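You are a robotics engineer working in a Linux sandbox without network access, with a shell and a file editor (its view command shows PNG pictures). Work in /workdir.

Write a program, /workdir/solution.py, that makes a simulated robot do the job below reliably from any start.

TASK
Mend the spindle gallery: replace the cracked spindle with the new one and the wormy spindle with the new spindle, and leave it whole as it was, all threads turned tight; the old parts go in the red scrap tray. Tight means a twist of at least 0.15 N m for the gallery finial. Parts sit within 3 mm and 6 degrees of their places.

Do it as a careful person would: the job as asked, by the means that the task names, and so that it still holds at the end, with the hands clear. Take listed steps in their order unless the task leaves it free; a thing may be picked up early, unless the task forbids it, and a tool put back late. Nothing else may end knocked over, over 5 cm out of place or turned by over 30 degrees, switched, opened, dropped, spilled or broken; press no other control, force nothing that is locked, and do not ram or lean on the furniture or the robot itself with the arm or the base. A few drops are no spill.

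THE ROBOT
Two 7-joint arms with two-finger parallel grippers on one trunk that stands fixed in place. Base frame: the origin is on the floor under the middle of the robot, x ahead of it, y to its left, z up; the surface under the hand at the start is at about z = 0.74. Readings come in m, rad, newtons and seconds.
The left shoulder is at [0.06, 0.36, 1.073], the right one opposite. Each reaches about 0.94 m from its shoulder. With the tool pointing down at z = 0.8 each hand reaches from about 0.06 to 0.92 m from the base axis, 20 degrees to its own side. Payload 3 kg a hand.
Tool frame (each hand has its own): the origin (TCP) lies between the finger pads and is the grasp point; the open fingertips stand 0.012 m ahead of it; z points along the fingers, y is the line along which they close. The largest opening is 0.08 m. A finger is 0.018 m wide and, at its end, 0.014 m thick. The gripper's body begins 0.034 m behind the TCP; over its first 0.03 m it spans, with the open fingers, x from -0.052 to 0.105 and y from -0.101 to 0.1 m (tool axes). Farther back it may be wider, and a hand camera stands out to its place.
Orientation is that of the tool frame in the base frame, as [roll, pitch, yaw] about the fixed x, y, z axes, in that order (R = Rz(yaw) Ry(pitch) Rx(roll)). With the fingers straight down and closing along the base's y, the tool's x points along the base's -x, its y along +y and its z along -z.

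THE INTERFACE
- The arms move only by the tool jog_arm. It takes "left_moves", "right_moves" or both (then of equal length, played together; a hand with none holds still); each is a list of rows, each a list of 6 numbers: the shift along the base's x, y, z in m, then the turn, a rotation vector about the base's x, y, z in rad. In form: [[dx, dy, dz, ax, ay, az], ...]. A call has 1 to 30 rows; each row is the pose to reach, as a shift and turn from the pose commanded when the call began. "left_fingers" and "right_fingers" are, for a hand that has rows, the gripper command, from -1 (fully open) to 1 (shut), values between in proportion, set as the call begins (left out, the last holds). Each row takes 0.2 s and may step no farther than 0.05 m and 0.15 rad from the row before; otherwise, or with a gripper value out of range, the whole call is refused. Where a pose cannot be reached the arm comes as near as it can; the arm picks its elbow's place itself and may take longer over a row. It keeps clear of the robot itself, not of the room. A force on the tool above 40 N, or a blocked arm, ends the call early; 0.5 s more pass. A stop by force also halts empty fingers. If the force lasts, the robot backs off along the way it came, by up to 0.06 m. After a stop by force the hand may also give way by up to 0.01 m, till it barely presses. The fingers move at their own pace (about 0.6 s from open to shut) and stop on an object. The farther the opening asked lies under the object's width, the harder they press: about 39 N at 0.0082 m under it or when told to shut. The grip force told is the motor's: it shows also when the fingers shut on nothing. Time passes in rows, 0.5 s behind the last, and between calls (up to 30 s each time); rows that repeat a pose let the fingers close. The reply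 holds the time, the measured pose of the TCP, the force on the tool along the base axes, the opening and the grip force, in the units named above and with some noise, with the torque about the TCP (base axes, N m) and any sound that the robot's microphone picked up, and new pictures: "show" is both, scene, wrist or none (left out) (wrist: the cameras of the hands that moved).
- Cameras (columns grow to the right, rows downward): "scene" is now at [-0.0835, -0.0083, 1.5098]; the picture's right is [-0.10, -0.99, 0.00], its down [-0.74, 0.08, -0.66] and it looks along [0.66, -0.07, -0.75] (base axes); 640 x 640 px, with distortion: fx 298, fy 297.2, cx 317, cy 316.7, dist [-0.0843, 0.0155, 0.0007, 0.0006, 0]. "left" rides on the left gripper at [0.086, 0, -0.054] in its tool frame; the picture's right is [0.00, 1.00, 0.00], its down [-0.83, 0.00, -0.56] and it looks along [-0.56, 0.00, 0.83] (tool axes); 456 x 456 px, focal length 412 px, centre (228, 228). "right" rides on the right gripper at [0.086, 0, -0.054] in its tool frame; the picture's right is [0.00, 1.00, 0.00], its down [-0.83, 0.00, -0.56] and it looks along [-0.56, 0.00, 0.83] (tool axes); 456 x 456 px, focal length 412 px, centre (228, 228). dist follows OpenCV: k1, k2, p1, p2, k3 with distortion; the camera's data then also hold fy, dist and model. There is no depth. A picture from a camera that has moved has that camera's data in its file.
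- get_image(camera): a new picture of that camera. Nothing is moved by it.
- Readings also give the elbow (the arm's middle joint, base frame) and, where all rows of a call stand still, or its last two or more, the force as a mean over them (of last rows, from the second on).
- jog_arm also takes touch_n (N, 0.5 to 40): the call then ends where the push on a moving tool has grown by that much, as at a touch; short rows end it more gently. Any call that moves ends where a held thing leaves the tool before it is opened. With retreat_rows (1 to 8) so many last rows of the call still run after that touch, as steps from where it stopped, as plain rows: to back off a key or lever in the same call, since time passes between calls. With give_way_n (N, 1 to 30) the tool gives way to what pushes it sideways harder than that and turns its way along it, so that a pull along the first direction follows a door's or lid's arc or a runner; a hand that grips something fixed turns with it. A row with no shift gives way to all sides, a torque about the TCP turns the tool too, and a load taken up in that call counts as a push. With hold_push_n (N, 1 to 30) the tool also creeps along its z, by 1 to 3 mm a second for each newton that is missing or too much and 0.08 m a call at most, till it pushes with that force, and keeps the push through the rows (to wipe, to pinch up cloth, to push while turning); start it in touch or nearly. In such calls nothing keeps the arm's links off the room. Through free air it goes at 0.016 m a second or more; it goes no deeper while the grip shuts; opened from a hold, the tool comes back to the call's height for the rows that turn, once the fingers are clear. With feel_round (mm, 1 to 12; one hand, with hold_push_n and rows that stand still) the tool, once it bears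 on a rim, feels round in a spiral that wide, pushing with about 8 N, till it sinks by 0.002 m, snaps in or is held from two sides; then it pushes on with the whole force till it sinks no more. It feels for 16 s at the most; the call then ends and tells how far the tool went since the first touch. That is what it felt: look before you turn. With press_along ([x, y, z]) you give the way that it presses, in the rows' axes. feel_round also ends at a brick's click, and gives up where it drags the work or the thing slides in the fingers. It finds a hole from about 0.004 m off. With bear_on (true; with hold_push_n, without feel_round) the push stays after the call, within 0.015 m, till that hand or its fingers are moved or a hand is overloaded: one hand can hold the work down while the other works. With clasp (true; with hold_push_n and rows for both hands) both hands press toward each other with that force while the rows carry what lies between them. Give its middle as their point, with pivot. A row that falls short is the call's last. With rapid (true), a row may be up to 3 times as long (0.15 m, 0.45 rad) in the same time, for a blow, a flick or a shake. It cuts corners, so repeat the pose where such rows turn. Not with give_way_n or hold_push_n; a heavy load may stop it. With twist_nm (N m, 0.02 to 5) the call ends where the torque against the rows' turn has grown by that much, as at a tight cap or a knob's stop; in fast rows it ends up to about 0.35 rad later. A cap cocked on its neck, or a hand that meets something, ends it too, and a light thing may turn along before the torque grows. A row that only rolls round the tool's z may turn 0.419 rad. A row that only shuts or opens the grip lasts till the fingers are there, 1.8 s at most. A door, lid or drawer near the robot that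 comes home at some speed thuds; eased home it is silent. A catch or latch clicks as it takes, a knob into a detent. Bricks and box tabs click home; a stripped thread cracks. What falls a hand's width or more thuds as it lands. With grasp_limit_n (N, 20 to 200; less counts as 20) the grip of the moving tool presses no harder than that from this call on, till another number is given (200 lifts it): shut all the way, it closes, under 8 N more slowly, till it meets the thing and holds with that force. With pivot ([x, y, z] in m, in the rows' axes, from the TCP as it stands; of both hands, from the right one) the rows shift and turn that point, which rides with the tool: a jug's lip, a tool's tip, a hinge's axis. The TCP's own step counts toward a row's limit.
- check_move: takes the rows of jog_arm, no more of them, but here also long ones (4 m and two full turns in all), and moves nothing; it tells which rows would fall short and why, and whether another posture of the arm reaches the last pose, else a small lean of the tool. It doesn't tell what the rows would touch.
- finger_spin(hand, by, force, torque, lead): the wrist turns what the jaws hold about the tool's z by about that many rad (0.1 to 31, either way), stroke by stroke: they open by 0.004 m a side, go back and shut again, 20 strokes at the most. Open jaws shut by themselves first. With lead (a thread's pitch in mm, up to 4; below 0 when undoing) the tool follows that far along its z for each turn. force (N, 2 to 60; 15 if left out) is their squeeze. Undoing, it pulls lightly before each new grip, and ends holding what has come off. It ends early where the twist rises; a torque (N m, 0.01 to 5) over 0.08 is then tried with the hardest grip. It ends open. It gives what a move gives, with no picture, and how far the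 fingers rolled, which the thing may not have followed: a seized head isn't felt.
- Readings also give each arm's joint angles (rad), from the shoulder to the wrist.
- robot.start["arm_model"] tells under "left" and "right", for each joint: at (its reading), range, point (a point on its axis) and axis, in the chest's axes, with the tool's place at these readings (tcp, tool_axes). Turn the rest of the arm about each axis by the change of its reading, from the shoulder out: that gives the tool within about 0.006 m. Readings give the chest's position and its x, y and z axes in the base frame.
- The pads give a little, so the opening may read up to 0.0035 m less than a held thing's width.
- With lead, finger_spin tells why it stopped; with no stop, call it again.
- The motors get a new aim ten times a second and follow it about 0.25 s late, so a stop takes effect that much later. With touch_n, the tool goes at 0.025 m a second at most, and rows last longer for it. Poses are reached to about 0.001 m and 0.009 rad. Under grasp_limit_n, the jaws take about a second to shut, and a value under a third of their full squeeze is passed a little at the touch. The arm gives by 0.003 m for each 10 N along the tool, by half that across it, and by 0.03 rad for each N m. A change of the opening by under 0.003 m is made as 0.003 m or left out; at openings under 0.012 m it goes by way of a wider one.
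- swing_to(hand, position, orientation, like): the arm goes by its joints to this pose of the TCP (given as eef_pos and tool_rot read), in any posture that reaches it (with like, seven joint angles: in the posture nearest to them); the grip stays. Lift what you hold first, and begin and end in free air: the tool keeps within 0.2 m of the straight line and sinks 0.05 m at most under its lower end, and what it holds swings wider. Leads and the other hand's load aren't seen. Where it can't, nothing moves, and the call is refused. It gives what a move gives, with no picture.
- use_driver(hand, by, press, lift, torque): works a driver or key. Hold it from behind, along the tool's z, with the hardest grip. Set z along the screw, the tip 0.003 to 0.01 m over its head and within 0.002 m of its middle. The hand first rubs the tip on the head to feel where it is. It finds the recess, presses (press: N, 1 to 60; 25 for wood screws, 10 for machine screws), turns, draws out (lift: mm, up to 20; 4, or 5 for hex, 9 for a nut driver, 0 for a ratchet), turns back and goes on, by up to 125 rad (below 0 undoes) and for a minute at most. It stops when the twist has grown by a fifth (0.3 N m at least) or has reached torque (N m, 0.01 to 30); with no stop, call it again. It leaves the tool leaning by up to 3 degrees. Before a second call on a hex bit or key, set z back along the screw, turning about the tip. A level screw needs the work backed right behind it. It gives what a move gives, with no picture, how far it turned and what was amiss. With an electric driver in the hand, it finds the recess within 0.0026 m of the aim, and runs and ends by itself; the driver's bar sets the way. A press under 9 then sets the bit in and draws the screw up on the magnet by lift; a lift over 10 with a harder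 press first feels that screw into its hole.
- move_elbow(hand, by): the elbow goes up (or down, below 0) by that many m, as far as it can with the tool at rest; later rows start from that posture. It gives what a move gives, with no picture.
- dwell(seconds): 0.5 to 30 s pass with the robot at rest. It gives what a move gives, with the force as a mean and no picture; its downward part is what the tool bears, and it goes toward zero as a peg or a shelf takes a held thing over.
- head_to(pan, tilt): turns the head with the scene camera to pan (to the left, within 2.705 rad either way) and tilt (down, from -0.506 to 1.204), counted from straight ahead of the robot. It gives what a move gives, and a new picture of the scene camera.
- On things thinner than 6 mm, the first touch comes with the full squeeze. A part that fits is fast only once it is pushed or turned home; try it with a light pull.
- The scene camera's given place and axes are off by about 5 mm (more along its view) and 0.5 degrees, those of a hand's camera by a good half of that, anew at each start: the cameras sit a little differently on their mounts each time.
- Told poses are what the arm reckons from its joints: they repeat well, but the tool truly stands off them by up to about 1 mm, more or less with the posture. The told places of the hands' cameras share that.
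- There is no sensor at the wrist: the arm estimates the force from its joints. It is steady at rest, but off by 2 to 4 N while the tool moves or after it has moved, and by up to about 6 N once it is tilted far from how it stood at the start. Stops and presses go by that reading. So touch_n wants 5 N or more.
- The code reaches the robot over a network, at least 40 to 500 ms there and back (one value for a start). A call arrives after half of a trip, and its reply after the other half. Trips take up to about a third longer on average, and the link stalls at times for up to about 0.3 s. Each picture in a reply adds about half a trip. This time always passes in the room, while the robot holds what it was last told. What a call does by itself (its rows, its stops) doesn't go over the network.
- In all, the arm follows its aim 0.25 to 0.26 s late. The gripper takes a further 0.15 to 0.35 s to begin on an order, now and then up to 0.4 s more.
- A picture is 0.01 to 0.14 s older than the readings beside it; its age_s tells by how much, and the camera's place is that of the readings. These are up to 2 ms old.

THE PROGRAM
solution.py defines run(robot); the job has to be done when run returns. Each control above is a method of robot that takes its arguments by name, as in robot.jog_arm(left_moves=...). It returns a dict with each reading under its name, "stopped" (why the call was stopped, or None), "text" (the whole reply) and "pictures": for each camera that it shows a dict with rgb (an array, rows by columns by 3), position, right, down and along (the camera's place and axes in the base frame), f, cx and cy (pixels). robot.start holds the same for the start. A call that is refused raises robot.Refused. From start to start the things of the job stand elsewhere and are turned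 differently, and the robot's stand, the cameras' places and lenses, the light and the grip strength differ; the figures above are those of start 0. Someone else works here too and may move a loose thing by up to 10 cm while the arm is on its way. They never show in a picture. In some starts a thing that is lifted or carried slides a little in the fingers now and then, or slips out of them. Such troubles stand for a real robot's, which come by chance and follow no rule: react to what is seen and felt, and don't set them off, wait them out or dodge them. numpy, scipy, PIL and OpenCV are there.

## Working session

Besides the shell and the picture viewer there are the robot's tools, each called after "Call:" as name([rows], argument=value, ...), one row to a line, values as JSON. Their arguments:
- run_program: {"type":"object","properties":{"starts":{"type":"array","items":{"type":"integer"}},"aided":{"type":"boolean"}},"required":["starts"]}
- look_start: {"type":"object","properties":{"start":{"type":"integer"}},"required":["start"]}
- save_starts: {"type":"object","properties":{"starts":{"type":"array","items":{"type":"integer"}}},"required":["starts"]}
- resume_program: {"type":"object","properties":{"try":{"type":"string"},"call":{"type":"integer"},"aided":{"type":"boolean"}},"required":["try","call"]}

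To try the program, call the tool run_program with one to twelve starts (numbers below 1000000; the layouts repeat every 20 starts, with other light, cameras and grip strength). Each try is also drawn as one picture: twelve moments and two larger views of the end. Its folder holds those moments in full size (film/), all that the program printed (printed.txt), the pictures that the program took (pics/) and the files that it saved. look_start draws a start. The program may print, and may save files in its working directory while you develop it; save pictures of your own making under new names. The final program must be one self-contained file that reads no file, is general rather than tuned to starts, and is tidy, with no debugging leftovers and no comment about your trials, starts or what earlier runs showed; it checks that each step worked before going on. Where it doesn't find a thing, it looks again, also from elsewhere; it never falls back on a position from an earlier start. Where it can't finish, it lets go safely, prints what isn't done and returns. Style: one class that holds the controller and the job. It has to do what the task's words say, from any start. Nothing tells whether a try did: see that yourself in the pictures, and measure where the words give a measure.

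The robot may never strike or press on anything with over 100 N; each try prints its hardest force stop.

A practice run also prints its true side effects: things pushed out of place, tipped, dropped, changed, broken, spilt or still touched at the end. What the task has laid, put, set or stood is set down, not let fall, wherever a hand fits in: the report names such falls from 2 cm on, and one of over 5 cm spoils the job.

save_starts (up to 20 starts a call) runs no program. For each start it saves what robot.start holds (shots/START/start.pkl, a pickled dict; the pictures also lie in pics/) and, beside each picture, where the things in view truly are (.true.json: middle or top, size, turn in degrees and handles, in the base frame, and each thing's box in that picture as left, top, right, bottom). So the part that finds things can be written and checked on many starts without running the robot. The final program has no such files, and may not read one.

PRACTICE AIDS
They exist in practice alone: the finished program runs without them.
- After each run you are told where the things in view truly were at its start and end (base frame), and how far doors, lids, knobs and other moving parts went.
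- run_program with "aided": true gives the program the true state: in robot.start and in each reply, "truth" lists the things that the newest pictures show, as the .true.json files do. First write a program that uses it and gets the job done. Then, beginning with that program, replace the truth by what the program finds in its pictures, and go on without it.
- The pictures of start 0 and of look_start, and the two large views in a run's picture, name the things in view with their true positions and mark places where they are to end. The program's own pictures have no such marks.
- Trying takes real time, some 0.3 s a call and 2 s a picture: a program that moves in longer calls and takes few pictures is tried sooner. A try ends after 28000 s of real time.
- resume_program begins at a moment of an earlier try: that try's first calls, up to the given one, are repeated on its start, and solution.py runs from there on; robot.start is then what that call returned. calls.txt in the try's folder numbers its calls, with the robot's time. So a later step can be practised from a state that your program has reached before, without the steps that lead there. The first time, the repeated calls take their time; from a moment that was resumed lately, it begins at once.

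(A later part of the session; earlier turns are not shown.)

Call:
run_program(starts=[200,201,202,203,204,205,206,207,208,209])

```text
start 200: the program ran to its end; ended at 899 s after 351 calls; force stops 0; side effects: none; picture: runs/047_start200/film.png
truly, at the start (base frame, m): spindle middle [0.515, 0.185, 0.808], turned -90.0 degrees; spindle middle [0.67, 0.047, 0.818], turned -90.0 degrees; spindle middle [0.515, 0.125, 0.808], turned -90.0 degrees; spindle middle [0.67, -0.107, 0.818], turned -90.0 degrees; top rail middle [0.67, -0.005, 0.869], turned -90.0 degrees; gallery finial middle [0.67, -0.005, 0.891], turned -90.0 degrees; cracked spindle middle [0.67, 0.097, 0.818], turned -90.0 degrees; wormy spindle middle [0.67, -0.057, 0.818], turned -90.0 degrees; scrap tray top [0.497, -0.109, 0.744], turned -90.0 degrees; red tape gun middle [0.614, 0.434, 0.769], turned 10.0 degrees; red scrap tray middle [0.497, -0.109, 0.757], turned -90.0 degrees; gallery base middle [0.67, -0.005, 0.817], turned -90.0 degrees
truly, at the end (base frame, m): spindle middle [0.671, -0.057, 0.818], turned -90.0 degrees; spindle middle [0.671, 0.047, 0.818], turned -90.0 degrees; spindle middle [0.671, 0.097, 0.818], turned -90.0 degrees; spindle middle [0.671, -0.107, 0.818], turned -90.0 degrees; top rail middle [0.67, -0.006, 0.869], turned -90.0 degrees; gallery finial middle [0.67, -0.005, 0.891], turned 131.0 degrees; cracked spindle middle [0.499, -0.095, 0.754], turned -151.0 degrees; wormy spindle middle [0.469, -0.133, 0.754], turned -166.0 degrees; scrap tray top [0.497, -0.109, 0.744], turned -90.0 degrees; red tape gun middle [0.614, 0.434, 0.769], turned 10.0 degrees; brown carton right bottom flap middle [0.492, 0.655, 0.745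], turned to -0.0 degrees (shut 90.0, open 0.0); brown carton back bottom flap middle [0.488, 0.685, 0.751], turned to 0.0 degrees (shut 90.0, open 0.0)
truly, parts that move: brown carton right bottom flap turns from 90 (shut) to 0 (open) degrees: -0 at the start, -0 to -0 on the way, -0 at the end; brown carton back bottom flap turns from 90 (shut) to 0 (open) degrees: 0 at the start, 0 to 0 on the way, 0 at the end
The gallery is mended.

start 201: the program ran to its end; ended at 1042 s after 401 calls; force stops 0; side effects: none; picture: runs/047_start201/film.png
truly, at the start (base frame, m): spindle middle [0.515, 0.135, 0.808], turned -90.0 degrees; spindle middle [0.67, -0.003, 0.818], turned -90.0 degrees; spindle middle [0.515, 0.075, 0.808], turned -90.0 degrees; spindle middle [0.67, -0.157, 0.818], turned -90.0 degrees; top rail middle [0.67, -0.055, 0.869], turned -90.0 degrees; gallery finial middle [0.67, -0.055, 0.891], turned -90.0 degrees; cracked spindle middle [0.67, 0.047, 0.818], turned -90.0 degrees; wormy spindle middle [0.67, -0.107, 0.818], turned -90.0 degrees; scrap tray top [0.512, -0.159, 0.744], turned -85.0 degrees; red scrap tray middle [0.512, -0.159, 0.757], turned -85.0 degrees; red tape gun middle [0.614, 0.384, 0.769], turned 10.0 degrees; gallery base middle [0.67, -0.055, 0.817], turned -90.0 degrees
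truly, at the end (base frame, m): spindle middle [0.669, -0.106, 0.818], turned -105.0 degrees; spindle middle [0.669, -0.002, 0.818], turned -89.0 degrees; spindle middle [0.67, 0.048, 0.818], turned -91.0 degrees; spindle middle [0.67, -0.156, 0.818], turned -90.0 degrees; top rail middle [0.67, -0.054, 0.869], turned -90.0 degrees; gallery finial middle [0.669, -0.054, 0.891], turned -115.0 degrees; cracked spindle middle [0.503, -0.132, 0.754], turned -25.0 degrees; wormy spindle middle [0.514, -0.182, 0.754], turned 141.0 degrees; scrap tray top [0.512, -0.159, 0.744], turned -85.0 degrees; red tape gun middle [0.614, 0.384, 0.769], turned 10.0 degrees; brown carton right bottom flap middle [0.492, 0.605, 0.745], turned to -0.0 degrees (shut 90.0, open 0.0); brown carton back bottom flap middle [0.488, 0.635, 0.751], turned to 0.0 degrees (shut 90.0, open 0.0); red scrap tray middle [0.512, -0.159, 0.757], turned -85.0 degrees; brown carton back wall middle [0.58, 0.635, 0.751], turned to 178.0 degrees (shut 90.0, open 0.0)
truly, parts that move: brown carton right bottom flap turns from 90 (shut) to 0 (open) degrees: -0 at the start, -0 to -0 on the way, -0 at the end; brown carton back bottom flap turns from 90 (shut) to 0 (open) degrees: 0 at the start, 0 to 0 on the way, 0 at the end; brown carton back wall turns from 90 (shut) to 0 (open) degrees: 178 at the start, 178 to 178 on the way, 178 at the end
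Setback: the new spindle slipped out of the left hand.
The gallery is mended.

start 202: the program ran to its end; ended at 933 s after 363 calls; force stops 0; side effects: none; picture: runs/047_start202/film.png
truly, at the start (base frame, m): spindle middle [0.565, 0.085, 0.808], turned -90.0 degrees; spindle middle [0.72, -0.053, 0.818], turned -90.0 degrees; spindle middle [0.565, 0.025, 0.808], turned -90.0 degrees; spindle middle [0.72, -0.207, 0.818], turned -90.0 degrees; top rail middle [0.72, -0.105, 0.869], turned -90.0 degrees; gallery finial middle [0.72, -0.105, 0.891], turned -90.0 degrees; cracked spindle middle [0.72, -0.003, 0.818], turned -90.0 degrees; wormy spindle middle [0.72, -0.157, 0.818], turned -90.0 degrees; scrap tray top [0.558, -0.151, 0.744], turned 167.0 degrees; red tape gun middle [0.664, 0.334, 0.769], turned 10.0 degrees; red scrap tray middle [0.558, -0.151, 0.757], turned 167.0 degrees
truly, at the end (base frame, m): spindle middle [0.719, -0.158, 0.818], turned -89.0 degrees; spindle middle [0.72, -0.054, 0.818], turned -87.0 degrees; spindle middle [0.719, -0.004, 0.818], turned -87.0 degrees; spindle middle [0.719, -0.208, 0.818], turned -91.0 degrees; top rail middle [0.72, -0.105, 0.869], turned -90.0 degrees; gallery finial middle [0.719, -0.106, 0.891], turned -42.0 degrees; cracked spindle middle [0.541, -0.146, 0.754], turned -72.0 degrees; wormy spindle middle [0.595, -0.165, 0.754], turned 138.0 degrees; scrap tray top [0.558, -0.151, 0.744], turned 167.0 degrees; brown carton right bottom flap middle [0.542, 0.555, 0.745], turned to -0.0 degrees (shut 90.0, open 0.0); brown carton back bottom flap middle [0.538, 0.585, 0.751], turned to 0.0 degrees (shut 90.0, open 0.0); red tape gun middle [0.664, 0.334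, 0.769], turned 10.0 degrees; brown carton back wall middle [0.63, 0.585, 0.751], turned to 178.0 degrees (shut 90.0, open 0.0)
truly, parts that move: brown carton right bottom flap turns from 90 (shut) to 0 (open) degrees: -0 at the start, -0 to -0 on the way, -0 at the end; brown carton back bottom flap turns from 90 (shut) to 0 (open) degrees: 0 at the start, 0 to 0 on the way, 0 at the end; brown carton back wall turns from 90 (shut) to 0 (open) degrees: 178 at the start, 178 to 178 on the way, 178 at the end
The gallery is mended.

start 203: the program ran to its end; ended at 1084 s after 380 calls; force stops 0; side effects: none; picture: runs/047_start203/film.png
truly, at the start (base frame, m): spindle middle [0.515, 0.135, 0.808], turned -90.0 degrees; spindle middle [0.67, -0.003, 0.818], turned -90.0 degrees; spindle middle [0.515, 0.075, 0.808], turned -90.0 degrees; spindle middle [0.67, -0.157, 0.818], turned -90.0 degrees; top rail middle [0.67, -0.055, 0.869], turned -90.0 degrees; gallery finial middle [0.67, -0.055, 0.891], turned -90.0 degrees; cracked spindle middle [0.67, 0.047, 0.818], turned -90.0 degrees; wormy spindle middle [0.67, -0.107, 0.818], turned -90.0 degrees; scrap tray top [0.495, -0.081, 0.744], turned -78.0 degrees; red tape gun middle [0.614, 0.384, 0.769], turned 10.0 degrees; red scrap tray middle [0.495, -0.081, 0.757], turned -78.0 degrees; gallery base middle [0.67, -0.055, 0.817], turned -90.0 degrees; spindle gallery leaflet middle [0.863, -0.001, 0.873], turned -97.0 degrees
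truly, at the end (base frame, m): spindle middle [0.669, -0.107, 0.818], turned -89.0 degrees; spindle middle [0.669, -0.002, 0.818], turned -92.0 degrees; spindle middle [0.669, 0.047, 0.818], turned -90.0 degrees; spindle middle [0.669, -0.157, 0.818], turned -93.0 degrees; top rail middle [0.67, -0.055, 0.869], turned -90.0 degrees; gallery finial middle [0.669, -0.055, 0.891], turned 146.0 degrees; cracked spindle middle [0.499, -0.086, 0.754], turned -138.0 degrees; wormy spindle middle [0.473, -0.112, 0.754], turned -153.0 degrees; scrap tray top [0.495, -0.081, 0.744], turned -78.0 degrees; red tape gun middle [0.614, 0.384, 0.769], turned 10.0 degrees; brown carton back bottom flap middle [0.488, 0.635, 0.751], turned to 0.0 degrees (shut 90.0, open 0.0); brown carton back wall middle [0.58, 0.635, 0.751], turned to 178.0 degrees (shut 90.0, open 0.0)
truly, parts that move: brown carton right bottom flap turns from 90 (shut) to 0 (open) degrees: -0 at the start, -0 to -0 on the way, -0 at the end; brown carton back bottom flap turns from 90 (shut) to 0 (open) degrees: 0 at the start, 0 to 0 on the way, 0 at the end; brown carton back wall turns from 90 (shut) to 0 (open) degrees: 178 at the start, 178 to 178 on the way, 178 at the end
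Setback: the finial is no longer where it was seen.
The gallery is mended.

start 204: the program ran to its end; ended at 682 s after 283 calls; force stops 2, the hardest at 78 N; side effects: none; picture: runs/047_start204/film.png
truly, at the start (base frame, m): spindle middle [0.465, 0.235, 0.808], turned -90.0 degrees; spindle middle [0.62, 0.097, 0.818], turned -90.0 degrees; spindle middle [0.465, 0.175, 0.808], turned -90.0 degrees; spindle middle [0.62, -0.057, 0.818], turned -90.0 degrees; top rail middle [0.62, 0.045, 0.869], turned -90.0 degrees; gallery finial middle [0.62, 0.045, 0.891], turned -90.0 degrees; cracked spindle middle [0.62, 0.147, 0.818], turned -90.0 degrees; wormy spindle middle [0.62, -0.007, 0.818], turned -90.0 degrees; scrap tray top [0.47, -0.081, 0.744], turned -86.0 degrees; red scrap tray middle [0.47, -0.081, 0.757], turned -86.0 degrees; gallery base middle [0.62, 0.045, 0.817], turned -90.0 degrees; red tape gun middle [0.564, 0.484, 0.769], turned 10.0 degrees; spindle gallery leaflet middle [0.886, 0.025, 0.873], turned -79.0 degrees
truly, at the end (base frame, m): spindle middle [0.465, 0.235, 0.808], turned -90.0 degrees; spindle middle [0.621, 0.096, 0.818], turned -90.0 degrees; spindle middle [0.465, 0.175, 0.808], turned -90.0 degrees; spindle middle [0.621, -0.058, 0.818], turned -90.0 degrees; top rail middle [0.787, -0.021, 0.757], turned -79.0 degrees; gallery finial middle [0.481, 0.066, 0.755], turned -119.0 degrees; cracked spindle middle [0.621, 0.146, 0.818], turned -90.0 degrees; wormy spindle middle [0.621, -0.008, 0.818], turned -90.0 degrees; scrap tray top [0.47, -0.081, 0.744], turned -86.0 degrees; red tape gun middle [0.564, 0.484, 0.769], turned 10.0 degrees
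Setback: the top rail slipped out of the right hand.
Setback: the right hand met something (stopped in row 3 (right hand): the force on the tool passed its limit at 45 N (the readings are from after the stop); the commanded pose is now the measured one).
Setback: the right hand does not get down to the top rail.
Setback: the right hand does not get down to the top rail.
Setback: the right hand does not get down to the top rail.
Setback: the right hand does not get down to the top rail.
Setback: the right hand met something (stopped in row 3 (right hand): the force on the tool passed its limit at 78 N (the readings are from after the stop); the commanded pose is now the measured one).
Setback: the right hand does not get down to the top rail.
Giving up: too many setbacks in one step.
Not done: the cracked spindle is not in the tray; the cracked spindle is not replaced; the wormy spindle is not in the tray; the wormy spindle is not replaced; the finial is not tight; the top rail is not back on.

start 205: the program ran to its end; ended at 1210 s after 470 calls; force stops 0; side effects: none; picture: runs/047_start205/film.png
truly, at the start (base frame, m): spindle middle [0.615, 0.135, 0.808], turned -90.0 degrees; spindle middle [0.77, -0.003, 0.818], turned -90.0 degrees; spindle middle [0.615, 0.075, 0.808], turned -90.0 degrees; spindle middle [0.77, -0.157, 0.818], turned -90.0 degrees; top rail middle [0.77, -0.055, 0.869], turned -90.0 degrees; gallery finial middle [0.77, -0.055, 0.891], turned -90.0 degrees; cracked spindle middle [0.77, 0.047, 0.818], turned -90.0 degrees; wormy spindle middle [0.77, -0.107, 0.818], turned -90.0 degrees; scrap tray top [0.629, -0.16, 0.744], turned 94.0 degrees; red scrap tray middle [0.629, -0.16, 0.757], turned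 94.0 degrees; gallery base middle [0.77, -0.055, 0.817], turned -90.0 degrees; red tape gun middle [0.714, 0.384, 0.769], turned 10.0 degrees
truly, at the end (base frame, m): spindle middle [0.77, -0.108, 0.818], turned -105.0 degrees; spindle middle [0.771, -0.004, 0.818], turned -102.0 degrees; spindle middle [0.771, 0.047, 0.818], turned -76.0 degrees; spindle middle [0.771, -0.158, 0.818], turned -106.0 degrees; top rail middle [0.771, -0.055, 0.869], turned -90.0 degrees; gallery finial middle [0.77, -0.055, 0.891], turned 66.0 degrees; cracked spindle middle [0.639, -0.152, 0.754], turned 169.0 degrees; wormy spindle middle [0.658, -0.202, 0.754], turned 146.0 degrees; scrap tray top [0.627, -0.161, 0.744], turned 95.0 degrees; brown carton right bottom flap middle [0.592, 0.605, 0.745], turned to -0.0 degrees (shut 90.0, open 0.0); brown carton back bottom flap middle [0.588, 0.635, 0.751], turned to 0.0 degrees (shut 90.0, open 0.0)
truly, parts that move: brown carton right bottom flap turns from 90 (shut) to 0 (open) degrees: -0 at the start, -0 to -0 on the way, -0 at the end; brown carton back bottom flap turns from 90 (shut) to 0 (open) degrees: 0 at the start, 0 to 0 on the way, 0 at the end
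Setback: the right hand did not get through (out of reach).
Setback: the right hand did not get through (out of reach).
Setback: the right hand did not get through (out of reach).
Setback: the right hand did not get through (out of reach).
Setback: the right hand did not get through (out of reach).
Setback: the right hand did not get through (out of reach).
Setback: the finial slipped out of the right hand.
Setback: the finial is not where it was measured.
Giving up: too many setbacks in one step.
Not done: the finial is not tight.

start 206: the program ran to its end; ended at 1001 s after 359 calls; force stops 0; side effects: none; picture: runs/047_start206/film.png
truly, at the start (base frame, m): spindle middle [0.515, 0.185, 0.808], turned -90.0 degrees; spindle middle [0.67, 0.047, 0.818], turned -90.0 degrees; spindle middle [0.515, 0.125, 0.808], turned -90.0 degrees; spindle middle [0.67, -0.107, 0.818], turned -90.0 degrees; top rail middle [0.67, -0.005, 0.869], turned -90.0 degrees; gallery finial middle [0.67, -0.005, 0.891], turned -90.0 degrees; cracked spindle middle [0.67, 0.097, 0.818], turned -90.0 degrees; wormy spindle middle [0.67, -0.057, 0.818], turned -90.0 degrees; scrap tray top [0.512, -0.167, 0.744], turned -85.0 degrees; gallery base middle [0.67, -0.005, 0.817], turned -90.0 degrees; red tape gun middle [0.614, 0.434, 0.769], turned 10.0 degrees; red scrap tray middle [0.512, -0.167, 0.757], turned -85.0 degrees; spindle gallery leaflet middle [0.85, 0.028, 0.873], turned -89.0 degrees
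truly, at the end (base frame, m): spindle middle [0.67, -0.057, 0.818], turned -87.0 degrees; spindle middle [0.67, 0.047, 0.818], turned -82.0 degrees; spindle middle [0.67, 0.097, 0.818], turned -87.0 degrees; spindle middle [0.67, -0.107, 0.818], turned -82.0 degrees; top rail middle [0.67, -0.004, 0.869], turned -90.0 degrees; gallery finial middle [0.67, -0.005, 0.891], turned 150.0 degrees; cracked spindle middle [0.502, -0.148, 0.754], turned -44.0 degrees; wormy spindle middle [0.554, -0.165, 0.754], turned -4.0 degrees; scrap tray top [0.512, -0.167, 0.744], turned -85.0 degrees; red tape gun middle [0.614, 0.434, 0.769], turned 10.0 degrees; red scrap tray middle [0.512, -0.167, 0.757], turned -85.0 degrees; brown carton back bottom flap middle [0.488, 0.685, 0.751], turned to 0.0 degrees (shut 90.0, open 0.0)
truly, parts that move: brown carton right bottom flap turns from 90 (shut) to 0 (open) degrees: -0 at the start, -0 to -0 on the way, -0 at the end; brown carton back bottom flap turns from 90 (shut) to 0 (open) degrees: 0 at the start, 0 to 0 on the way, 0 at the end
The gallery is mended.

start 207: the program ran to its end; ended at 993 s after 359 calls; force stops 0; side effects: none; picture: runs/047_start207/film.png
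truly, at the start (base frame, m): spindle middle [0.515, 0.135, 0.808], turned -90.0 degrees; spindle middle [0.67, -0.003, 0.818], turned -90.0 degrees; spindle middle [0.515, 0.075, 0.808], turned -90.0 degrees; spindle middle [0.67, -0.157, 0.818], turned -90.0 degrees; top rail middle [0.67, -0.055, 0.869], turned -90.0 degrees; gallery finial middle [0.67, -0.055, 0.891], turned -90.0 degrees; cracked spindle middle [0.67, 0.047, 0.818], turned -90.0 degrees; wormy spindle middle [0.67, -0.107, 0.818], turned -90.0 degrees; scrap tray top [0.506, -0.134, 0.744], turned -103.0 degrees; red tape gun middle [0.614, 0.384, 0.769], turned 10.0 degrees; gallery base middle [0.67, -0.055, 0.817], turned -90.0 degrees; red scrap tray middle [0.506, -0.134, 0.757], turned -103.0 degrees; spindle gallery leaflet middle [0.911, -0.044, 0.873], turned -71.0 degrees
truly, at the end (base frame, m): spindle middle [0.669, -0.106, 0.818], turned -91.0 degrees; spindle middle [0.669, -0.002, 0.818], turned -91.0 degrees; spindle middle [0.67, 0.048, 0.818], turned -89.0 degrees; spindle middle [0.669, -0.156, 0.818], turned -90.0 degrees; top rail middle [0.669, -0.053, 0.869], turned -90.0 degrees; gallery finial middle [0.67, -0.054, 0.891], turned 64.0 degrees; cracked spindle middle [0.495, -0.137, 0.754], turned -178.0 degrees; wormy spindle middle [0.538, -0.124, 0.754], turned 167.0 degrees; scrap tray top [0.506, -0.134, 0.744], turned -103.0 degrees; red tape gun middle [0.614, 0.384, 0.769], turned 10.0 degrees; brown carton right bottom flap middle [0.492, 0.605, 0.745], turned to -0.0 degrees (shut 90.0, open 0.0); brown carton back bottom flap middle [0.488, 0.635, 0.751], turned to 0.0 degrees (shut 90.0, open 0.0); brown carton right wall middle [0.58, 0.605, 0.745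], turned to 2.0 degrees (shut 90.0, open 0.0); brown carton back wall middle [0.58, 0.635, 0.751], turned to 178.0 degrees (shut 90.0, open 0.0)
truly, parts that move: brown carton right bottom flap turns from 90 (shut) to 0 (open) degrees: -0 at the start, -0 to -0 on the way, -0 at the end; brown carton back bottom flap turns from 90 (shut) to 0 (open) degrees: 0 at the start, 0 to 0 on the way, 0 at the end; brown carton right wall turns from 90 (shut) to 0 (open) degrees: 2 at the start, 2 to 2 on the way, 2 at the end; brown carton back wall turns from 90 (shut) to 0 (open) degrees: 178 at the start, 178 to 178 on the way, 178 at the end
The gallery is mended.

start 208: the program ran to its end; ended at 909 s after 355 calls; force stops 0; side effects: none; picture: runs/047_start208/film.png
truly, at the start (base frame, m): spindle middle [0.465, 0.135, 0.808], turned -90.0 degrees; spindle middle [0.62, -0.003, 0.818], turned -90.0 degrees; spindle middle [0.465, 0.075, 0.808], turned -90.0 degrees; spindle middle [0.62, -0.157, 0.818], turned -90.0 degrees; top rail middle [0.62, -0.055, 0.869], turned -90.0 degrees; gallery finial middle [0.62, -0.055, 0.891], turned -90.0 degrees; cracked spindle middle [0.62, 0.047, 0.818], turned -90.0 degrees; wormy spindle middle [0.62, -0.107, 0.818], turned -90.0 degrees; scrap tray top [0.451, -0.178, 0.744], turned -84.0 degrees; red scrap tray middle [0.451, -0.178, 0.757], turned -84.0 degrees; gallery base middle [0.62, -0.055, 0.817], turned -90.0 degrees; red tape gun middle [0.564, 0.384, 0.769], turned 10.0 degrees; spindle gallery leaflet middle [0.869, -0.079, 0.873], turned -86.0 degrees
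truly, at the end (base frame, m): spindle middle [0.619, -0.106, 0.818], turned -89.0 degrees; spindle middle [0.619, -0.002, 0.818], turned -90.0 degrees; spindle middle [0.62, 0.048, 0.818], turned -91.0 degrees; spindle middle [0.619, -0.156, 0.818], turned -90.0 degrees; top rail middle [0.62, -0.055, 0.869], turned -90.0 degrees; gallery finial middle [0.619, -0.054, 0.891], turned 129.0 degrees; cracked spindle middle [0.445, -0.161, 0.754], turned 156.0 degrees; wormy spindle middle [0.455, -0.199, 0.754], turned 156.0 degrees; scrap tray top [0.451, -0.178, 0.744], turned -84.0 degrees; red tape gun middle [0.564, 0.384, 0.769], turned 10.0 degrees; brown carton right bottom flap middle [0.442, 0.605, 0.745], turned to -0.0 degrees (shut 90.0, open 0.0); brown carton back bottom flap middle [0.438, 0.635, 0.751], turned to 0.0 degrees (shut 90.0, open 0.0); brown carton right wall middle [0.53, 0.605, 0.745], turned to 2.0 degrees (shut 90.0, open 0.0); red scrap tray middle [0.451, -0.178, 0.757], turned -84.0 degrees; brown carton back wall middle [0.53, 0.635, 0.751], turned to 178.0 degrees (shut 90.0, open 0.0)
truly, parts that move: brown carton right bottom flap turns from 90 (shut) to 0 (open) degrees: -0 at the start, -0 to -0 on the way, -0 at the end; brown carton back bottom flap turns from 90 (shut) to 0 (open) degrees: 0 at the start, 0 to 0 on the way, 0 at the end; brown carton right wall turns from 90 (shut) to 0 (open) degrees: 2 at the start, 2 to 2 on the way, 2 at the end; brown carton back wall turns from 90 (shut) to 0 (open) degrees: 178 at the start, 178 to 178 on the way, 178 at the end
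The gallery is mended.

start 209: the program ran to its end; ended at 1043 s after 371 calls; force stops 0; side effects: none; picture: runs/047_start209/film.png
truly, at the start (base frame, m): spindle middle [0.565, 0.135, 0.808], turned -90.0 degrees; spindle middle [0.72, -0.003, 0.818], turned -90.0 degrees; spindle middle [0.565, 0.075, 0.808], turned -90.0 degrees; spindle middle [0.72, -0.157, 0.818], turned -90.0 degrees; top rail middle [0.72, -0.055, 0.869], turned -90.0 degrees; gallery finial middle [0.72, -0.055, 0.891], turned -90.0 degrees; cracked spindle middle [0.72, 0.047, 0.818], turned -90.0 degrees; wormy spindle middle [0.72, -0.107, 0.818], turned -90.0 degrees; scrap tray top [0.579, -0.225, 0.744], turned -79.0 degrees; red scrap tray middle [0.579, -0.225, 0.757], turned -79.0 degrees; red tape gun middle [0.664, 0.384, 0.769], turned 10.0 degrees; gallery base middle [0.72, -0.055, 0.817], turned -90.0 degrees; spindle gallery leaflet middle [0.963, 0.027, 0.873], turned -96.0 degrees
truly, at the end (base frame, m): spindle middle [0.72, -0.108, 0.818], turned -79.0 degrees; spindle middle [0.72, -0.004, 0.818], turned -92.0 degrees; spindle middle [0.721, 0.047, 0.818], turned -94.0 degrees; spindle middle [0.72, -0.157, 0.818], turned -91.0 degrees; top rail middle [0.72, -0.056, 0.869], turned -90.0 degrees; gallery finial middle [0.72, -0.056, 0.891], turned -33.0 degrees; cracked spindle middle [0.575, -0.243, 0.754], turned 57.0 degrees; wormy spindle middle [0.571, -0.201, 0.754], turned 56.0 degrees; scrap tray top [0.579, -0.225, 0.744], turned -79.0 degrees; red tape gun middle [0.664, 0.384, 0.769], turned 10.0 degrees; red scrap tray middle [0.579, -0.225, 0.757], turned -79.0 degrees; brown carton back bottom flap middle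 [0.539, 0.635, 0.751], turned to 0.0 degrees (shut 90.0, open 0.0)
truly, parts that move: brown carton right bottom flap turns from 90 (shut) to 0 (open) degrees: -0 at the start, -0 to -0 on the way, -0 at the end; brown carton back bottom flap turns from 90 (shut) to 0 (open) degrees: 0 at the start, 0 to 0 on the way, 0 at the end
The gallery is mended.
```

View /workdir/runs/047_start204/film.png

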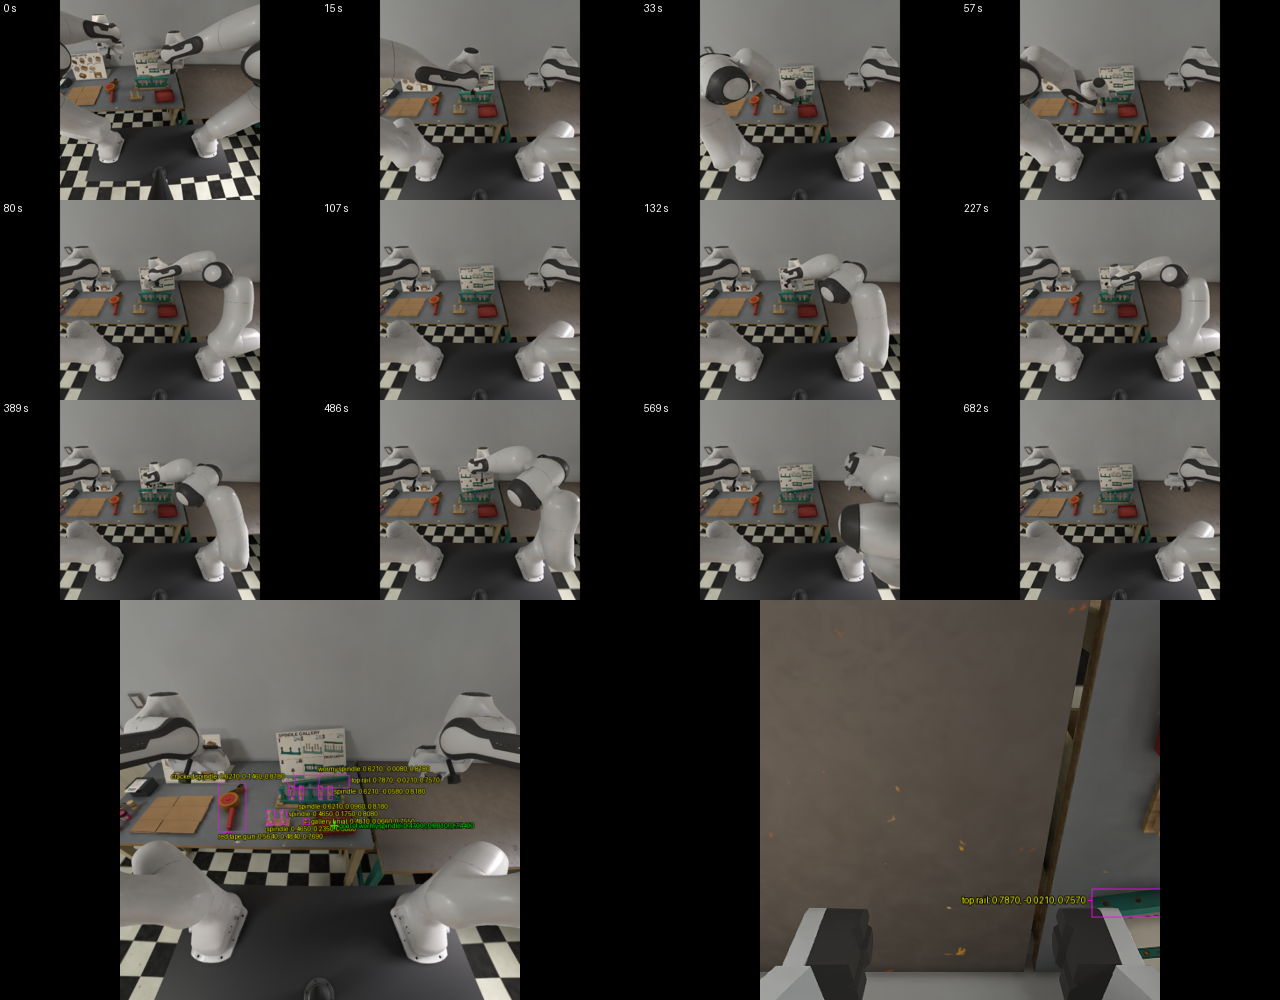

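View /workdir/runs/047_start205/film.png

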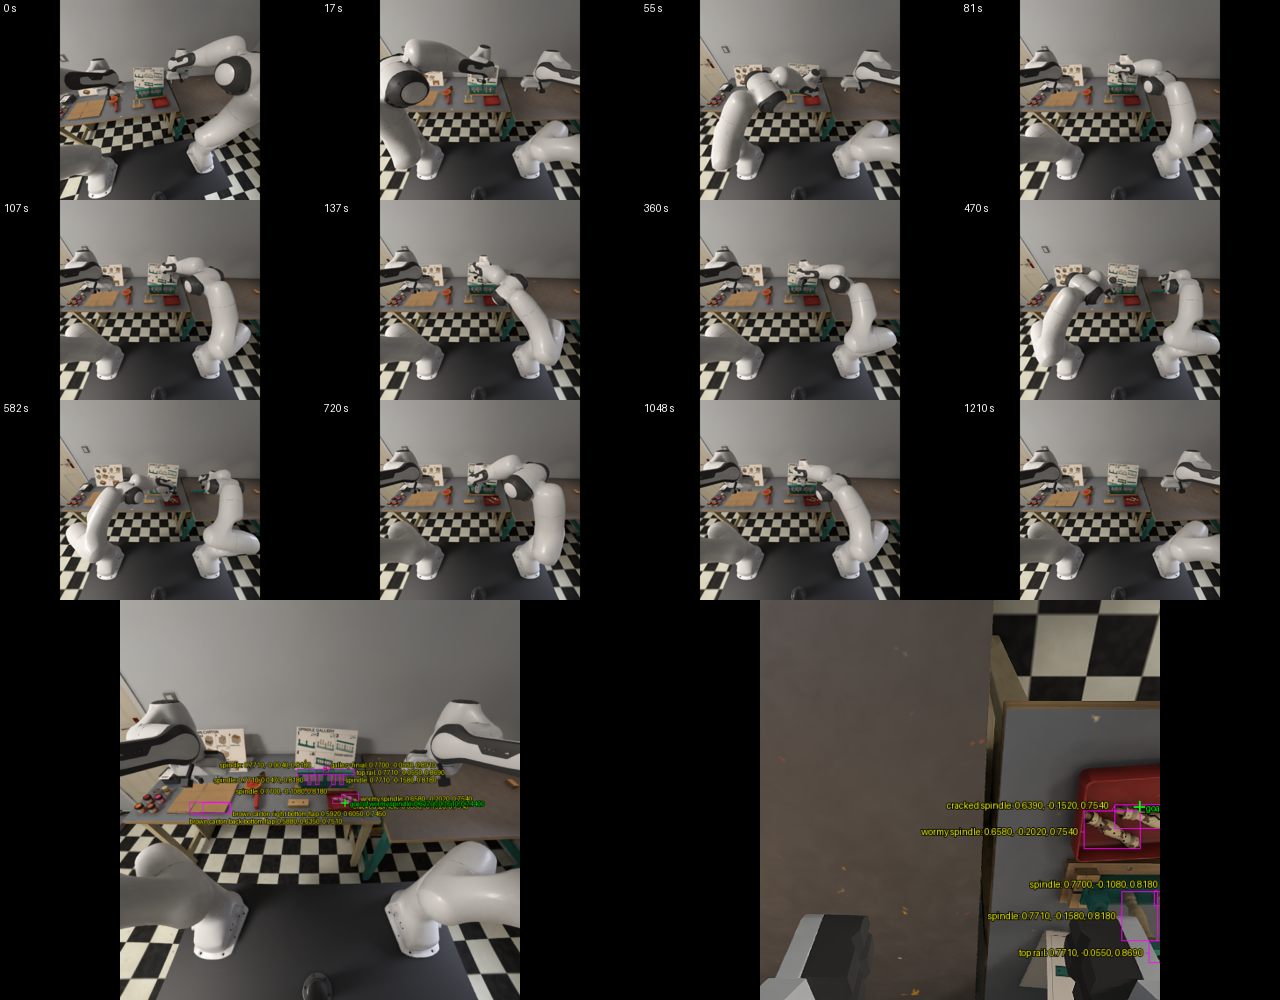

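```bash
cd /workdir && cat src/b_job.py | sed -n 1,420p
```

```text
# ---------------------------------------------------------------- the robot

SIDE = {'left': 1, 'right': -1}
TABLE_HEIGHT = 0.74
FINGERTIP = 12
STUD_LENGTH = 6
ARM_ROOM = 0.14
FINIAL_LYING = 2.0  # how far the axis of a finial that lies on its side is from upright
HALF_TURN = np.arange(-6, 6) * np.pi / 12
FULL_TURN = np.arange(-12, 12) * np.pi / 12

# The hand behind its fingers, in the tool's axes: body, connector, camera, its bracket, grip handle, wrist.
HAND = [box((42, 204), (-112, -34)), box((26, 34), (-83, -44), (-40, 0)), box((39, 30), (-85, -47), (93.5, 0)),
        box((55, 16), (-100, -70), (52.5, 0)), box((110, 180), (-152, -112)), box((90, 90), (-270, -152))]
CAMERA = pose([0.086, 0, -0.054], np.array([Y, [-0.8276, 0, -0.5613], [-0.5613, 0, 0.8276]]).T)


def fingers(opening):
    half = opening / MM / 2
    return [part for k in (-1, 1) for part in (box((19, 15), (-12, 12.5), (0, k * (half + 7))),
                                               box((23, 25), (-34, -10), (0, k * (half + 13))))]


def skin(boxes, gap=8 * MM):
    """Points all over the faces of the boxes."""
    points = []
    for s in boxes:
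        lines = [np.linspace(a, b, int((b - a) / gap) + 2) for a, b in zip(s.low, s.high)]
        grid = np.array(list(itertools.product(*lines)))
        points.append(grid[((grid == s.low) | (grid == s.high)).any(1)])
    return np.vstack(points)


HAND_SKIN = skin(HAND)


def tool_pose(p=(0, 0, 0), yaw=0.0, lean=0.0):
    """Fingers down. At yaw 0 the camera is on the robot's side; lean tips the fingers away from the camera."""
    return pose(p, turn(UP * yaw) @ turn(-Y * lean) @ np.diag([-1.0, 1.0, -1.0]))


def tool_yaw(T):
    return float(np.arctan2(-T[0, 1], T[1, 1]))


def viewpoint(target, distance, yaw=0.0, lean=0.0):
    """The tool pose at which the hand's camera looks at the target from that distance."""
    T = tool_pose(yaw=yaw, lean=lean)
    return pose(target - place(T @ CAMERA, UP * distance)) @ T


def untwisted(grip):
    """A tool pose that is given in a part's axes, turned round the part's z until it has no yaw."""
    return pose(R=turn(-UP * tool_yaw(grip))) @ grip


def grip_lean(grip):
    """The lean of a tool pose that is given in a part's axes."""
    return float(np.arctan2(-grip[2, 0], -grip[2, 2]))


def wrap(angle):
    return (angle + np.pi) % (2 * np.pi) - np.pi


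def upright(T):
    return pose(T[:3, 3], turn(UP * heading(T)))


def at(x=0.0, y=0.0, z=0.0):
    """A shift given in mm, as a pose."""
    return pose(np.array([x, y, z]) * MM)


def make_part(name, what, widths, holds, leans, slack=6):
    """A thing to be moved, with the ways to hold it.

    The jaws close across its shaft's z, to one of the widths, at one of the holds along it. To be put in its
    place it has to be held by the first width, within slack of the first hold, and with a lean between the
    leans. home tells that it is still, or again, in its seat; T is its pose while it is known to lie loose.
    """
    return NS(name=name, what=what, widths=np.array(widths) * MM, holds=np.array(holds) * MM, leans=leans,
              slack=slack * MM, shaft=np.eye(4), home=True, T=None, last_seen=None)


def make_spindle(name, scrap=False):
    return make_part(name, SPINDLE, (19, 21), (83, 37, 4), None if scrap else (0.15, 1.05))


class GalleryMender:
    """The controller of both arms, and the job."""

    RESTING_POSTURE = [0.6, -0.75, -0.6, 2.55, -0.45, 1.27, 0.3]
    FINIAL_GRIP = tool_pose([0, 0, 14 * MM])
    TIGHT_TWIST = 0.25
    NUDGES = ((0, 0), (0, 0), (1.3, 0), (-1.3, 0), (0, 1.3), (0, -1.3), (2.5, 0), (-2.5, 0))

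    def __init__(self, robot):
        self.robot = robot
        self.now = robot.start
        self.shoulder = {hand: np.add(self.now['chest position'], self.now['arm_model'][hand]['point'][0])
                         for hand in SIDE}
        self.mount, self.cast = {camera: np.zeros(6) for camera in (*SIDE, 'scene')}, {}
        self.load = dict.fromkeys(SIDE)
        self.holder = self.fitter = None
        self.setbacks, self.blocked = 0, []
        self.base = self.stand = self.tray = self.stud = None
        self.table, self.table_views = TABLE_HEIGHT, []
        self.filled, self.stocked = list(SLOTS), list(STAND_HOLES)
        self.scrap, self.scrapped = [], 0
        self.finial = make_part('finial', FINIAL, (26,), (5,), (-0.02, 0.02))
        self.rail = make_part('top rail', RAIL, (34, 14), sorted(range(-150, 151, 25), key=abs), (1.2, 1.65), 90)
        self.old = [make_spindle(name, scrap=True) for name in ('cracked spindle', 'wormy spindle')]
        self.undone = [f'the {part.name} is not {goal}' for part in self.old for goal in ('in the tray', 'replaced')]

    # ------------------------------------------------------------ controller

    def call(self, control, **arguments):
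        """Runs one control and returns why it stopped, if it did."""
        self.now = getattr(self.robot, control)(**arguments)
        return self.now['stopped']

    def fell_short(self):
        return 'out of reach' in self.now['text']

    def wound_up(self):
        """Whether the last call fell short because a joint came to its end."""
        return self.fell_short() and 'at its end' in self.now['text']

    def tool(self, hand):
        return pose(self.now[hand + '_eef_pos'], Rotation.from_euler('xyz', self.now[hand + '_tool_rot']).as_matrix())

    def opening(self, hand):
        return self.now[hand + '_opening']

    def held(self, hand):
        """The pose of the part in the hand."""
        return self.tool(hand) @ inverse(self.load[hand].grip)

    def bearing(self, hand, T):
        way = T[:3, 3] - self.shoulder[hand]
        return np.arctan2(way[1], way[0])

    def roll(self, hand, T):
        """About how far the last joint is from the middle of its range at tool pose T, as a turn to the left."""
        return wrap(tool_yaw(T) - self.bearing(hand, T) + SIDE[hand] * np.pi / 4)

    def in_reach(self, hand, T):
        way = place(T, -0.21 * UP) - self.shoulder[hand]
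        along = way @ T[:3, 2]
        stretch = np.hypot(along, np.linalg.norm(way - along * T[:3, 2]) - 0.088)
        return 0.2 < stretch < 0.705 and abs(self.roll(hand, T)) < 2.75

    def arm_gap(self, hand, T):
        """How far the hand at tool pose T is from the middle line of the other arm."""
        other, = set(SIDE) - {hand}
        wrist, palm = place(self.tool(other), np.outer([-0.21, -0.05], UP))
        joints = np.array([self.shoulder[other], self.now[other + '_elbow'], wrist, palm])
        arm = np.linspace(joints[:-1], joints[1:], 8).reshape(-1, 3)
        return np.linalg.norm(place(T, HAND_SKIN[::10])[:, None] - arm, axis=2).min()

    def path(self, hand, start, goal, step, turn_step):
        """Poses straight to the goal; the tool rolls the way round that the wrist allows."""
        axis = np.cross(start[:3, 2], goal[:3, 2])
        swing = unit(axis) * np.arctan2(np.linalg.norm(axis), start[:3, 2] @ goal[:3, 2])
        twist = heading(inverse(pose(R=turn(swing)) @ start) @ goal)
        allowed = self.roll(hand, start) + self.bearing(hand, start) - self.roll(hand, goal) - self.bearing(hand, goal)
        twist = allowed + wrap(twist - allowed)
        count = int(max(apart(start, goal) / step, np.hypot(twist, np.linalg.norm(swing)) / turn_step)) + 1
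        return [pose((1 - k) * start[:3, 3] + k * goal[:3, 3], turn(swing * k) @ start[:3, :3] @ turn(UP * twist * k))
                for k in np.arange(1, count + 1) / count]

    def rows(self, hand, poses):
        """The poses as shifts and turns from the tool's pose; the turns run on past half a circle."""
        tool, rows, last = self.tool(hand), [], np.zeros(3)
        for T in poses:
            way = Rotation.from_matrix(T[:3, :3] @ tool[:3, :3].T).as_rotvec()
            last = min(way, way - 2 * np.pi * unit(way), key=lambda option: np.linalg.norm(option - last))
            rows.append([*map(float, T[:3, 3] - tool[:3, 3]), *map(float, last)])
        return {hand + '_moves': rows}

    def route(self, hand, start, goal):
        """The corners of a way to the goal: over the gallery, or with a load no higher than need be."""
        part = self.load[hand]
        top = self.table + (0.172 if self.finial.home else 0.152) + (part.hang if part else 0.03)
        for height in [*np.arange(min(start[2, 3], goal[2, 3]) if part else top, top, 0.02), top]:
            ends = [raised(end, height - end[2, 3]) if end[2, 3] < height - 0.005 else end for end in (start, goal)]
            if height == top or all(self.clearance(T, part.width, part) > 0.008
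                                    for T in self.path(hand, *ends, 0.015, 0.1)):
                return [end for end in ends if end is not start and end is not goal] + [goal]

    def can_visit(self, hand, *goals):
        """Whether the arm gets to the goals, one after the other, from its present posture."""
        poses = [self.tool(hand)]
        for goal in goals:
            for corner in self.route(hand, poses[-1], goal):
                poses += self.path(hand, poses[-1], corner, 1.0, 0.7)
        return 'every row is in reach' in self.robot.check_move(**self.rows(hand, poses[1:31]))['text']

    def jog(self, hand, goal, step=0.04, turn_step=0.125, **options):
        """Moves the tool straight to the goal, and returns why it stopped, if it did."""
        while True:
            poses = self.path(hand, self.tool(hand), goal, step, turn_step)
            stopped = self.call('jog_arm', **self.rows(hand, poses[:22]), **options)
            if self.check_loads(hand):
                continue
            if stopped or len(poses) <= 22 or apart(self.tool(hand), poses[21]) > 0.005 or self.fell_short():
                return stopped

    def move(self, hand, goal, step=0.04, **options):
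        """A move that has to arrive."""
        stopped = self.jog(hand, goal, step, **options)
        if stopped or apart(self.tool(hand), goal) > 0.008:
            raise RuntimeError(f'the {hand} hand did not get through ({stopped or "out of reach"})')

    def settle(self, hand, goal, point=(0, 0, 0)):
        """Moves until the point, given in the tool's axes, is as near to its goal as the arm can bring it."""
        self.move(hand, goal, 0.02)
        for _ in range(4):
            tool = self.tool(hand)
            miss = place(goal, point) - place(tool, point)
            askew = Rotation.from_matrix(goal[:3, :3] @ tool[:3, :3].T).magnitude()
            if np.linalg.norm(miss[:2]) < 0.3 * MM and abs(miss[2]) < 0.7 * MM and askew < 0.006:
                break
            if np.linalg.norm(self.now[hand + '_ft_force']) > 14:
                raise RuntimeError(f'the {hand} hand bears on something')
            self.move(hand, goal if askew >= 0.006 else pose(miss) @ tool)

    def come_down(self, hand, goal, beyond=0.0):
        """Lowers the tool to the goal, or that much beyond it, slowly at the last. Tells whether it met something."""
        return bool(self.jog(hand, raised(goal, 0.008), 0.01, touch_n=7)
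                    or self.jog(hand, raised(goal, -beyond), 0.002, touch_n=6))

    def travel(self, hand, goal, strict=True):
        """Goes to the goal round the known things; unless strict, as near to it as the arm reaches."""
        step = 0.025 if self.load[hand] else 0.04
        for corner in self.route(hand, self.tool(hand), goal):
            if strict:
                self.move(hand, corner, step)
            elif self.jog(hand, corner, step):
                raise RuntimeError(f'the {hand} hand met something ({self.now["stopped"]})')

    def park(self, hand):
        """Brings the hand back beside the work, and its arm into a posture far from the ends of its joints."""
        spot = [0.42, 0.41 * SIDE[hand], 1.1]
        self.travel(hand, tool_pose(spot), strict=False)
        if self.tool(hand)[2, 3] < 1.0:
            self.jog(hand, raised(self.tool(hand), spot[2] - self.tool(hand)[2, 3]))
        if np.abs(np.subtract(self.now[hand + '_joint angles'], self.RESTING_POSTURE)).max() > 0.3:
            self.call('swing_to', hand=hand, position=spot, orientation=[np.pi, 0.0, np.pi], like=self.RESTING_POSTURE)

    def unfold(self, hand):
        """Brings the arm from its rest out over the gallery, a posture from which it gets to all sides and back."""
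        self.park(hand)
        self.travel(hand, self.base @ at(z=FINIAL_Z + 70) @ tool_pose(), strict=False)

    def set_jaws(self, hand, opening, **options):
        self.call('jog_arm', **{hand + '_moves': [[0.0] * 6], hand + '_fingers': float(1 - opening / 0.04)}, **options)

    def grasp(self, hand, part, grip):
        """Shuts the jaws on the part; grip is the tool's pose in the part's axes."""
        self.set_jaws(hand, 0.0, grasp_limit_n=200)
        width = min(part.widths, key=lambda width: abs(width - MM - self.opening(hand)))
        if not -5 * MM < self.opening(hand) - width < 2 * MM:
            self.set_jaws(hand, min(0.08, max(part.widths[0], self.opening(hand)) + 0.014))
            raise RuntimeError(f'the jaws did not get a proper hold of the {part.name}')
        part.grip = nudge(grip, [0, inverse(grip)[1, 3], 0, 0, 0, 0])
        part.width, part.home, part.T, self.load[hand] = width, False, None, part
        part.hang = max(0.03, self.tool(hand)[2, 3] - place(self.held(hand), skin(part.what.solids))[:, 2].min())

    def release(self, hand):
        part = self.load[hand]
        part.last_seen, self.load[hand] = self.held(hand), None
        self.set_jaws(hand, part.width + 0.013)

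    def check_loads(self, busy):
        """Notes parts that have slipped out of the jaws. Tells whether the last call was cut short by that."""
        cut_short = 'left the tool' in (self.now['stopped'] or '')
        if cut_short:
            self.call('dwell', seconds=1.0)
        for hand, part in self.load.items():
            if part and (self.opening(hand) < 4 * MM or self.now[hand + '_gripper_force'] < 3):
                part.last_seen, self.load[hand] = self.held(hand), None
                if hand == busy:
                    raise RuntimeError(f'the {part.name} slipped out of the {hand} hand')
                print(f'The {part.name} slipped out of the {hand} hand; it will be picked up again.')
        return cut_short

    # ------------------------------------------------------------ seeing

    def look(self, camera):
        picture = self.robot.get_image(camera=camera)['pictures'][camera]
        covers = [(fingers(self.opening(hand)) + ([] if hand == camera else HAND), self.tool(hand)) for hand in SIDE]
        view = make_view(picture, self.mount[camera], covers, self.cast.get(camera))
        self.cast[camera] = view.cast
        return view

    def look_from(self, hand, T):
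        """A view from tool pose T, or as near to it as the arm reaches. An arm that winds itself up starts afresh."""
        self.travel(hand, T, strict=False)
        if self.wound_up() and not self.load[hand]:
            self.park(hand)
            self.travel(hand, T, strict=False)
        return self.look(hand)

    def look_at_gallery(self, hand, point, distance, yaw=0.0, lean=0.0):
        return self.look_from(hand, self.base @ viewpoint(np.array(point) * MM, distance, yaw, lean))

    def look_at_table(self, hand, spot, distance, yaw, lean):
        """A view of a spot on the table. Where the other arm is in the way, it is taken more from the side."""
        tool = self.tool(hand)
        for k in range(20):
            aside = pose(spot + Y * SIDE[hand] * 0.03 * max(k - 8, 0), turn(-X * SIDE[hand] * 0.05 * min(k, 8)))
            T = aside @ viewpoint(0.03 * UP, distance, yaw, lean)
            room = [self.arm_gap(hand, way) for way in (tool, *self.path(hand, tool, T, 0.08, 0.5))]
            if room[-1] > ARM_ROOM and min(room) > min(ARM_ROOM, room[0] - 0.02):
                break
        return self.look_from(hand, T)

    def gallery(self):
        return gallery(self.filled, self.rail.home, self.finial.home)

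    def obstacles(self, tint=None):
        """The known things as (solids, pose); with a tint, only the fixed ones of that colour."""
        whole = self.gallery()
        teal = whole.solids[:whole.tinted]
        known = [('teal', teal, self.base), ('wood', whole.solids[len(teal):], self.base),
                 ('wood', stand(self.stocked).solids, self.stand), ('red', TRAY_WALLS, self.tray)]
        known += [(None, part.what.solids, part.T) for part in (self.finial, self.rail)]
        known += [(None, SPINDLE.solids, T) for T in self.scrap]
        return [(solids, T) for colour, solids, T in known if T is not None and tint in (None, colour)]

    def clearance(self, T, opening, load=None):
        """How near the hand, and its load if given, come to the known things; the fingers may come a bit nearer."""
        body, tips, things = place(T, HAND_SKIN), place(T, skin(fingers(opening), 5 * MM)), self.obstacles()
        if load:
            body = np.vstack([body, place(T @ inverse(load.grip), skin(load.what.solids))])
        return min(gaps(body, things).min(), gaps(tips, things).min() + 2.5 * MM, body[:, 2].min() - self.table)

    def has_room(self, hand, T, opening, margin=3 * MM):
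        """Whether the hand can come down to tool pose T."""
        return (self.in_reach(hand, T) and place(T, skin(fingers(opening), 1.0))[:, 2].min() > self.table + 0.5 * MM
                and all(self.clearance(raised(T, height), opening) > margin for height in (0, 0.02, 0.05, 0.09))
                and self.arm_gap(hand, raised(T, 0.16)) > ARM_ROOM)

    def past_load(self, hand, view):
        """The view, with what the hand holds blocking the sight."""
        return covered(view, [(self.load[hand].what.solids, self.held(hand))] if self.load[hand] else [])

    def measure_base(self, views):
        """Measures the gallery anew, since it has some play in its cleats."""
        for span in (2 * MM, 6 * MM):
            found = max((fit(views, self.gallery(), pose(shift) @ self.base, [2 * MM, 2 * MM, MM, 0.002, 0.002, 0.006])
                         for shift in lattice(span, 2 * MM)), key=lambda f: f.support)
            if found.support > 0.45:
                self.base = upright(found.T)
                return found.T
        raise RuntimeError('the gallery is not to be seen where it stood')

    def measure_load(self, hand, view):
        """Measures how the part sits in the jaws, since it may have slid or turned. Tells whether it was seen."""
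        part, tool = self.load[hand], self.tool(hand)

        def best_fit(guesses):
            return max((fit([view], part.what, T, [3 * MM, 0.7 * MM, 3 * MM, 0.005, 0.04, 0.005], axes=tool)
                        for T in guesses), key=merit)

        poses = [nudge(tool, [0, 0, 0, 0, angle, 0]) @ inverse(part.grip) for angle in np.linspace(-0.4, 0.4, 21)]
        shifts = lattice(0.018, 1.5 * MM, tool[:3, [0, 2]].T)
        shifts = np.vstack([shifts + across for across in lattice(1.5 * MM, 1.5 * MM, [tool[:3, 1]])])
        found = best_fit([*poses[4:-4], *search([view], part.what, poses, shifts, 1.5 * MM, count=3)])
        found = best_fit(pose(tool[:3, 0] * x * MM) @ found.T for x in range(-8, 9, 2))
        if merit(found) < 0.2:
            self.check_loads(hand)
            return False
        part.grip = inverse(found.T) @ tool
        return True

    def look_past_load(self, hand):
        """Measures the load, and returns the view past it. A load that cannot be made out is set down."""
        part, view = self.load[hand], self.look(hand)
        if not self.measure_load(hand, view):
            self.lay_aside(hand)
            raise RuntimeError(f'the {part.name} was not to be seen in the {hand} hand')
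        return self.past_load(hand, view)

    def under(self, points, height=0.0):
        """The spots on the table under the points, or that high over it."""
        return points * [1, 1, 0] + (self.table + height) * UP

    def spots_round(self, T, step):
        """Spots on the table under T and round it, the nearest first, but none far behind the gallery."""
        spots = self.under(T[:3, 3]) + sorted(lattice(step, step), key=np.linalg.norm)
        return [spots[0], *spots[1:][place(inverse(self.base), spots[1:])[:, 0] < 0.08]]

    def seek(self, hand, name, what, guess, angles):
        """Finds a thing that stands on the table near the guess, looking round more widely if need be.

        A find counts only in a view that is aimed right at it, and so shows the whole thing.
        """
        for spot in self.spots_round(guess, 0.16):
            for _ in range(3):
                view = self.past_load(hand, self.look_at_table(hand, spot, 0.36, 0.0, -0.15))
                found = locate(view, what, pose(spot), 0.14, angles, avoid=[(BOARD, self.base)])
                if apart(found.T, pose(spot)) < 0.04 and found.contrast > 0.25 and found.support + found.contrast > 1.0:
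                    return found.T, view
                if apart(found.T, pose(spot)) < 0.04 or merit(found) < 0.12:
                    break
                spot = found.T[:3, 3]
        raise RuntimeError(f'the {name} is not to be found')

    def seek_tray(self, hand):
        """Finds the tray, and the spindles in it by how much of its floor they hide."""
        self.tray, view = self.seek(hand, 'scrap tray', TRAY, self.tray, HALF_TURN)
        floor = lattice(0.09, 2 * MM)
        floor = place(self.tray @ at(z=TRAY_FLOOR + 10), floor[np.abs(floor[:, 0]) < 0.063])
        bare = sample(view.tints['red'] + view.tints['gold'], project(view, floor)) > 0.5
        taken = floor[in_sight(view, floor) & ~bare]
```

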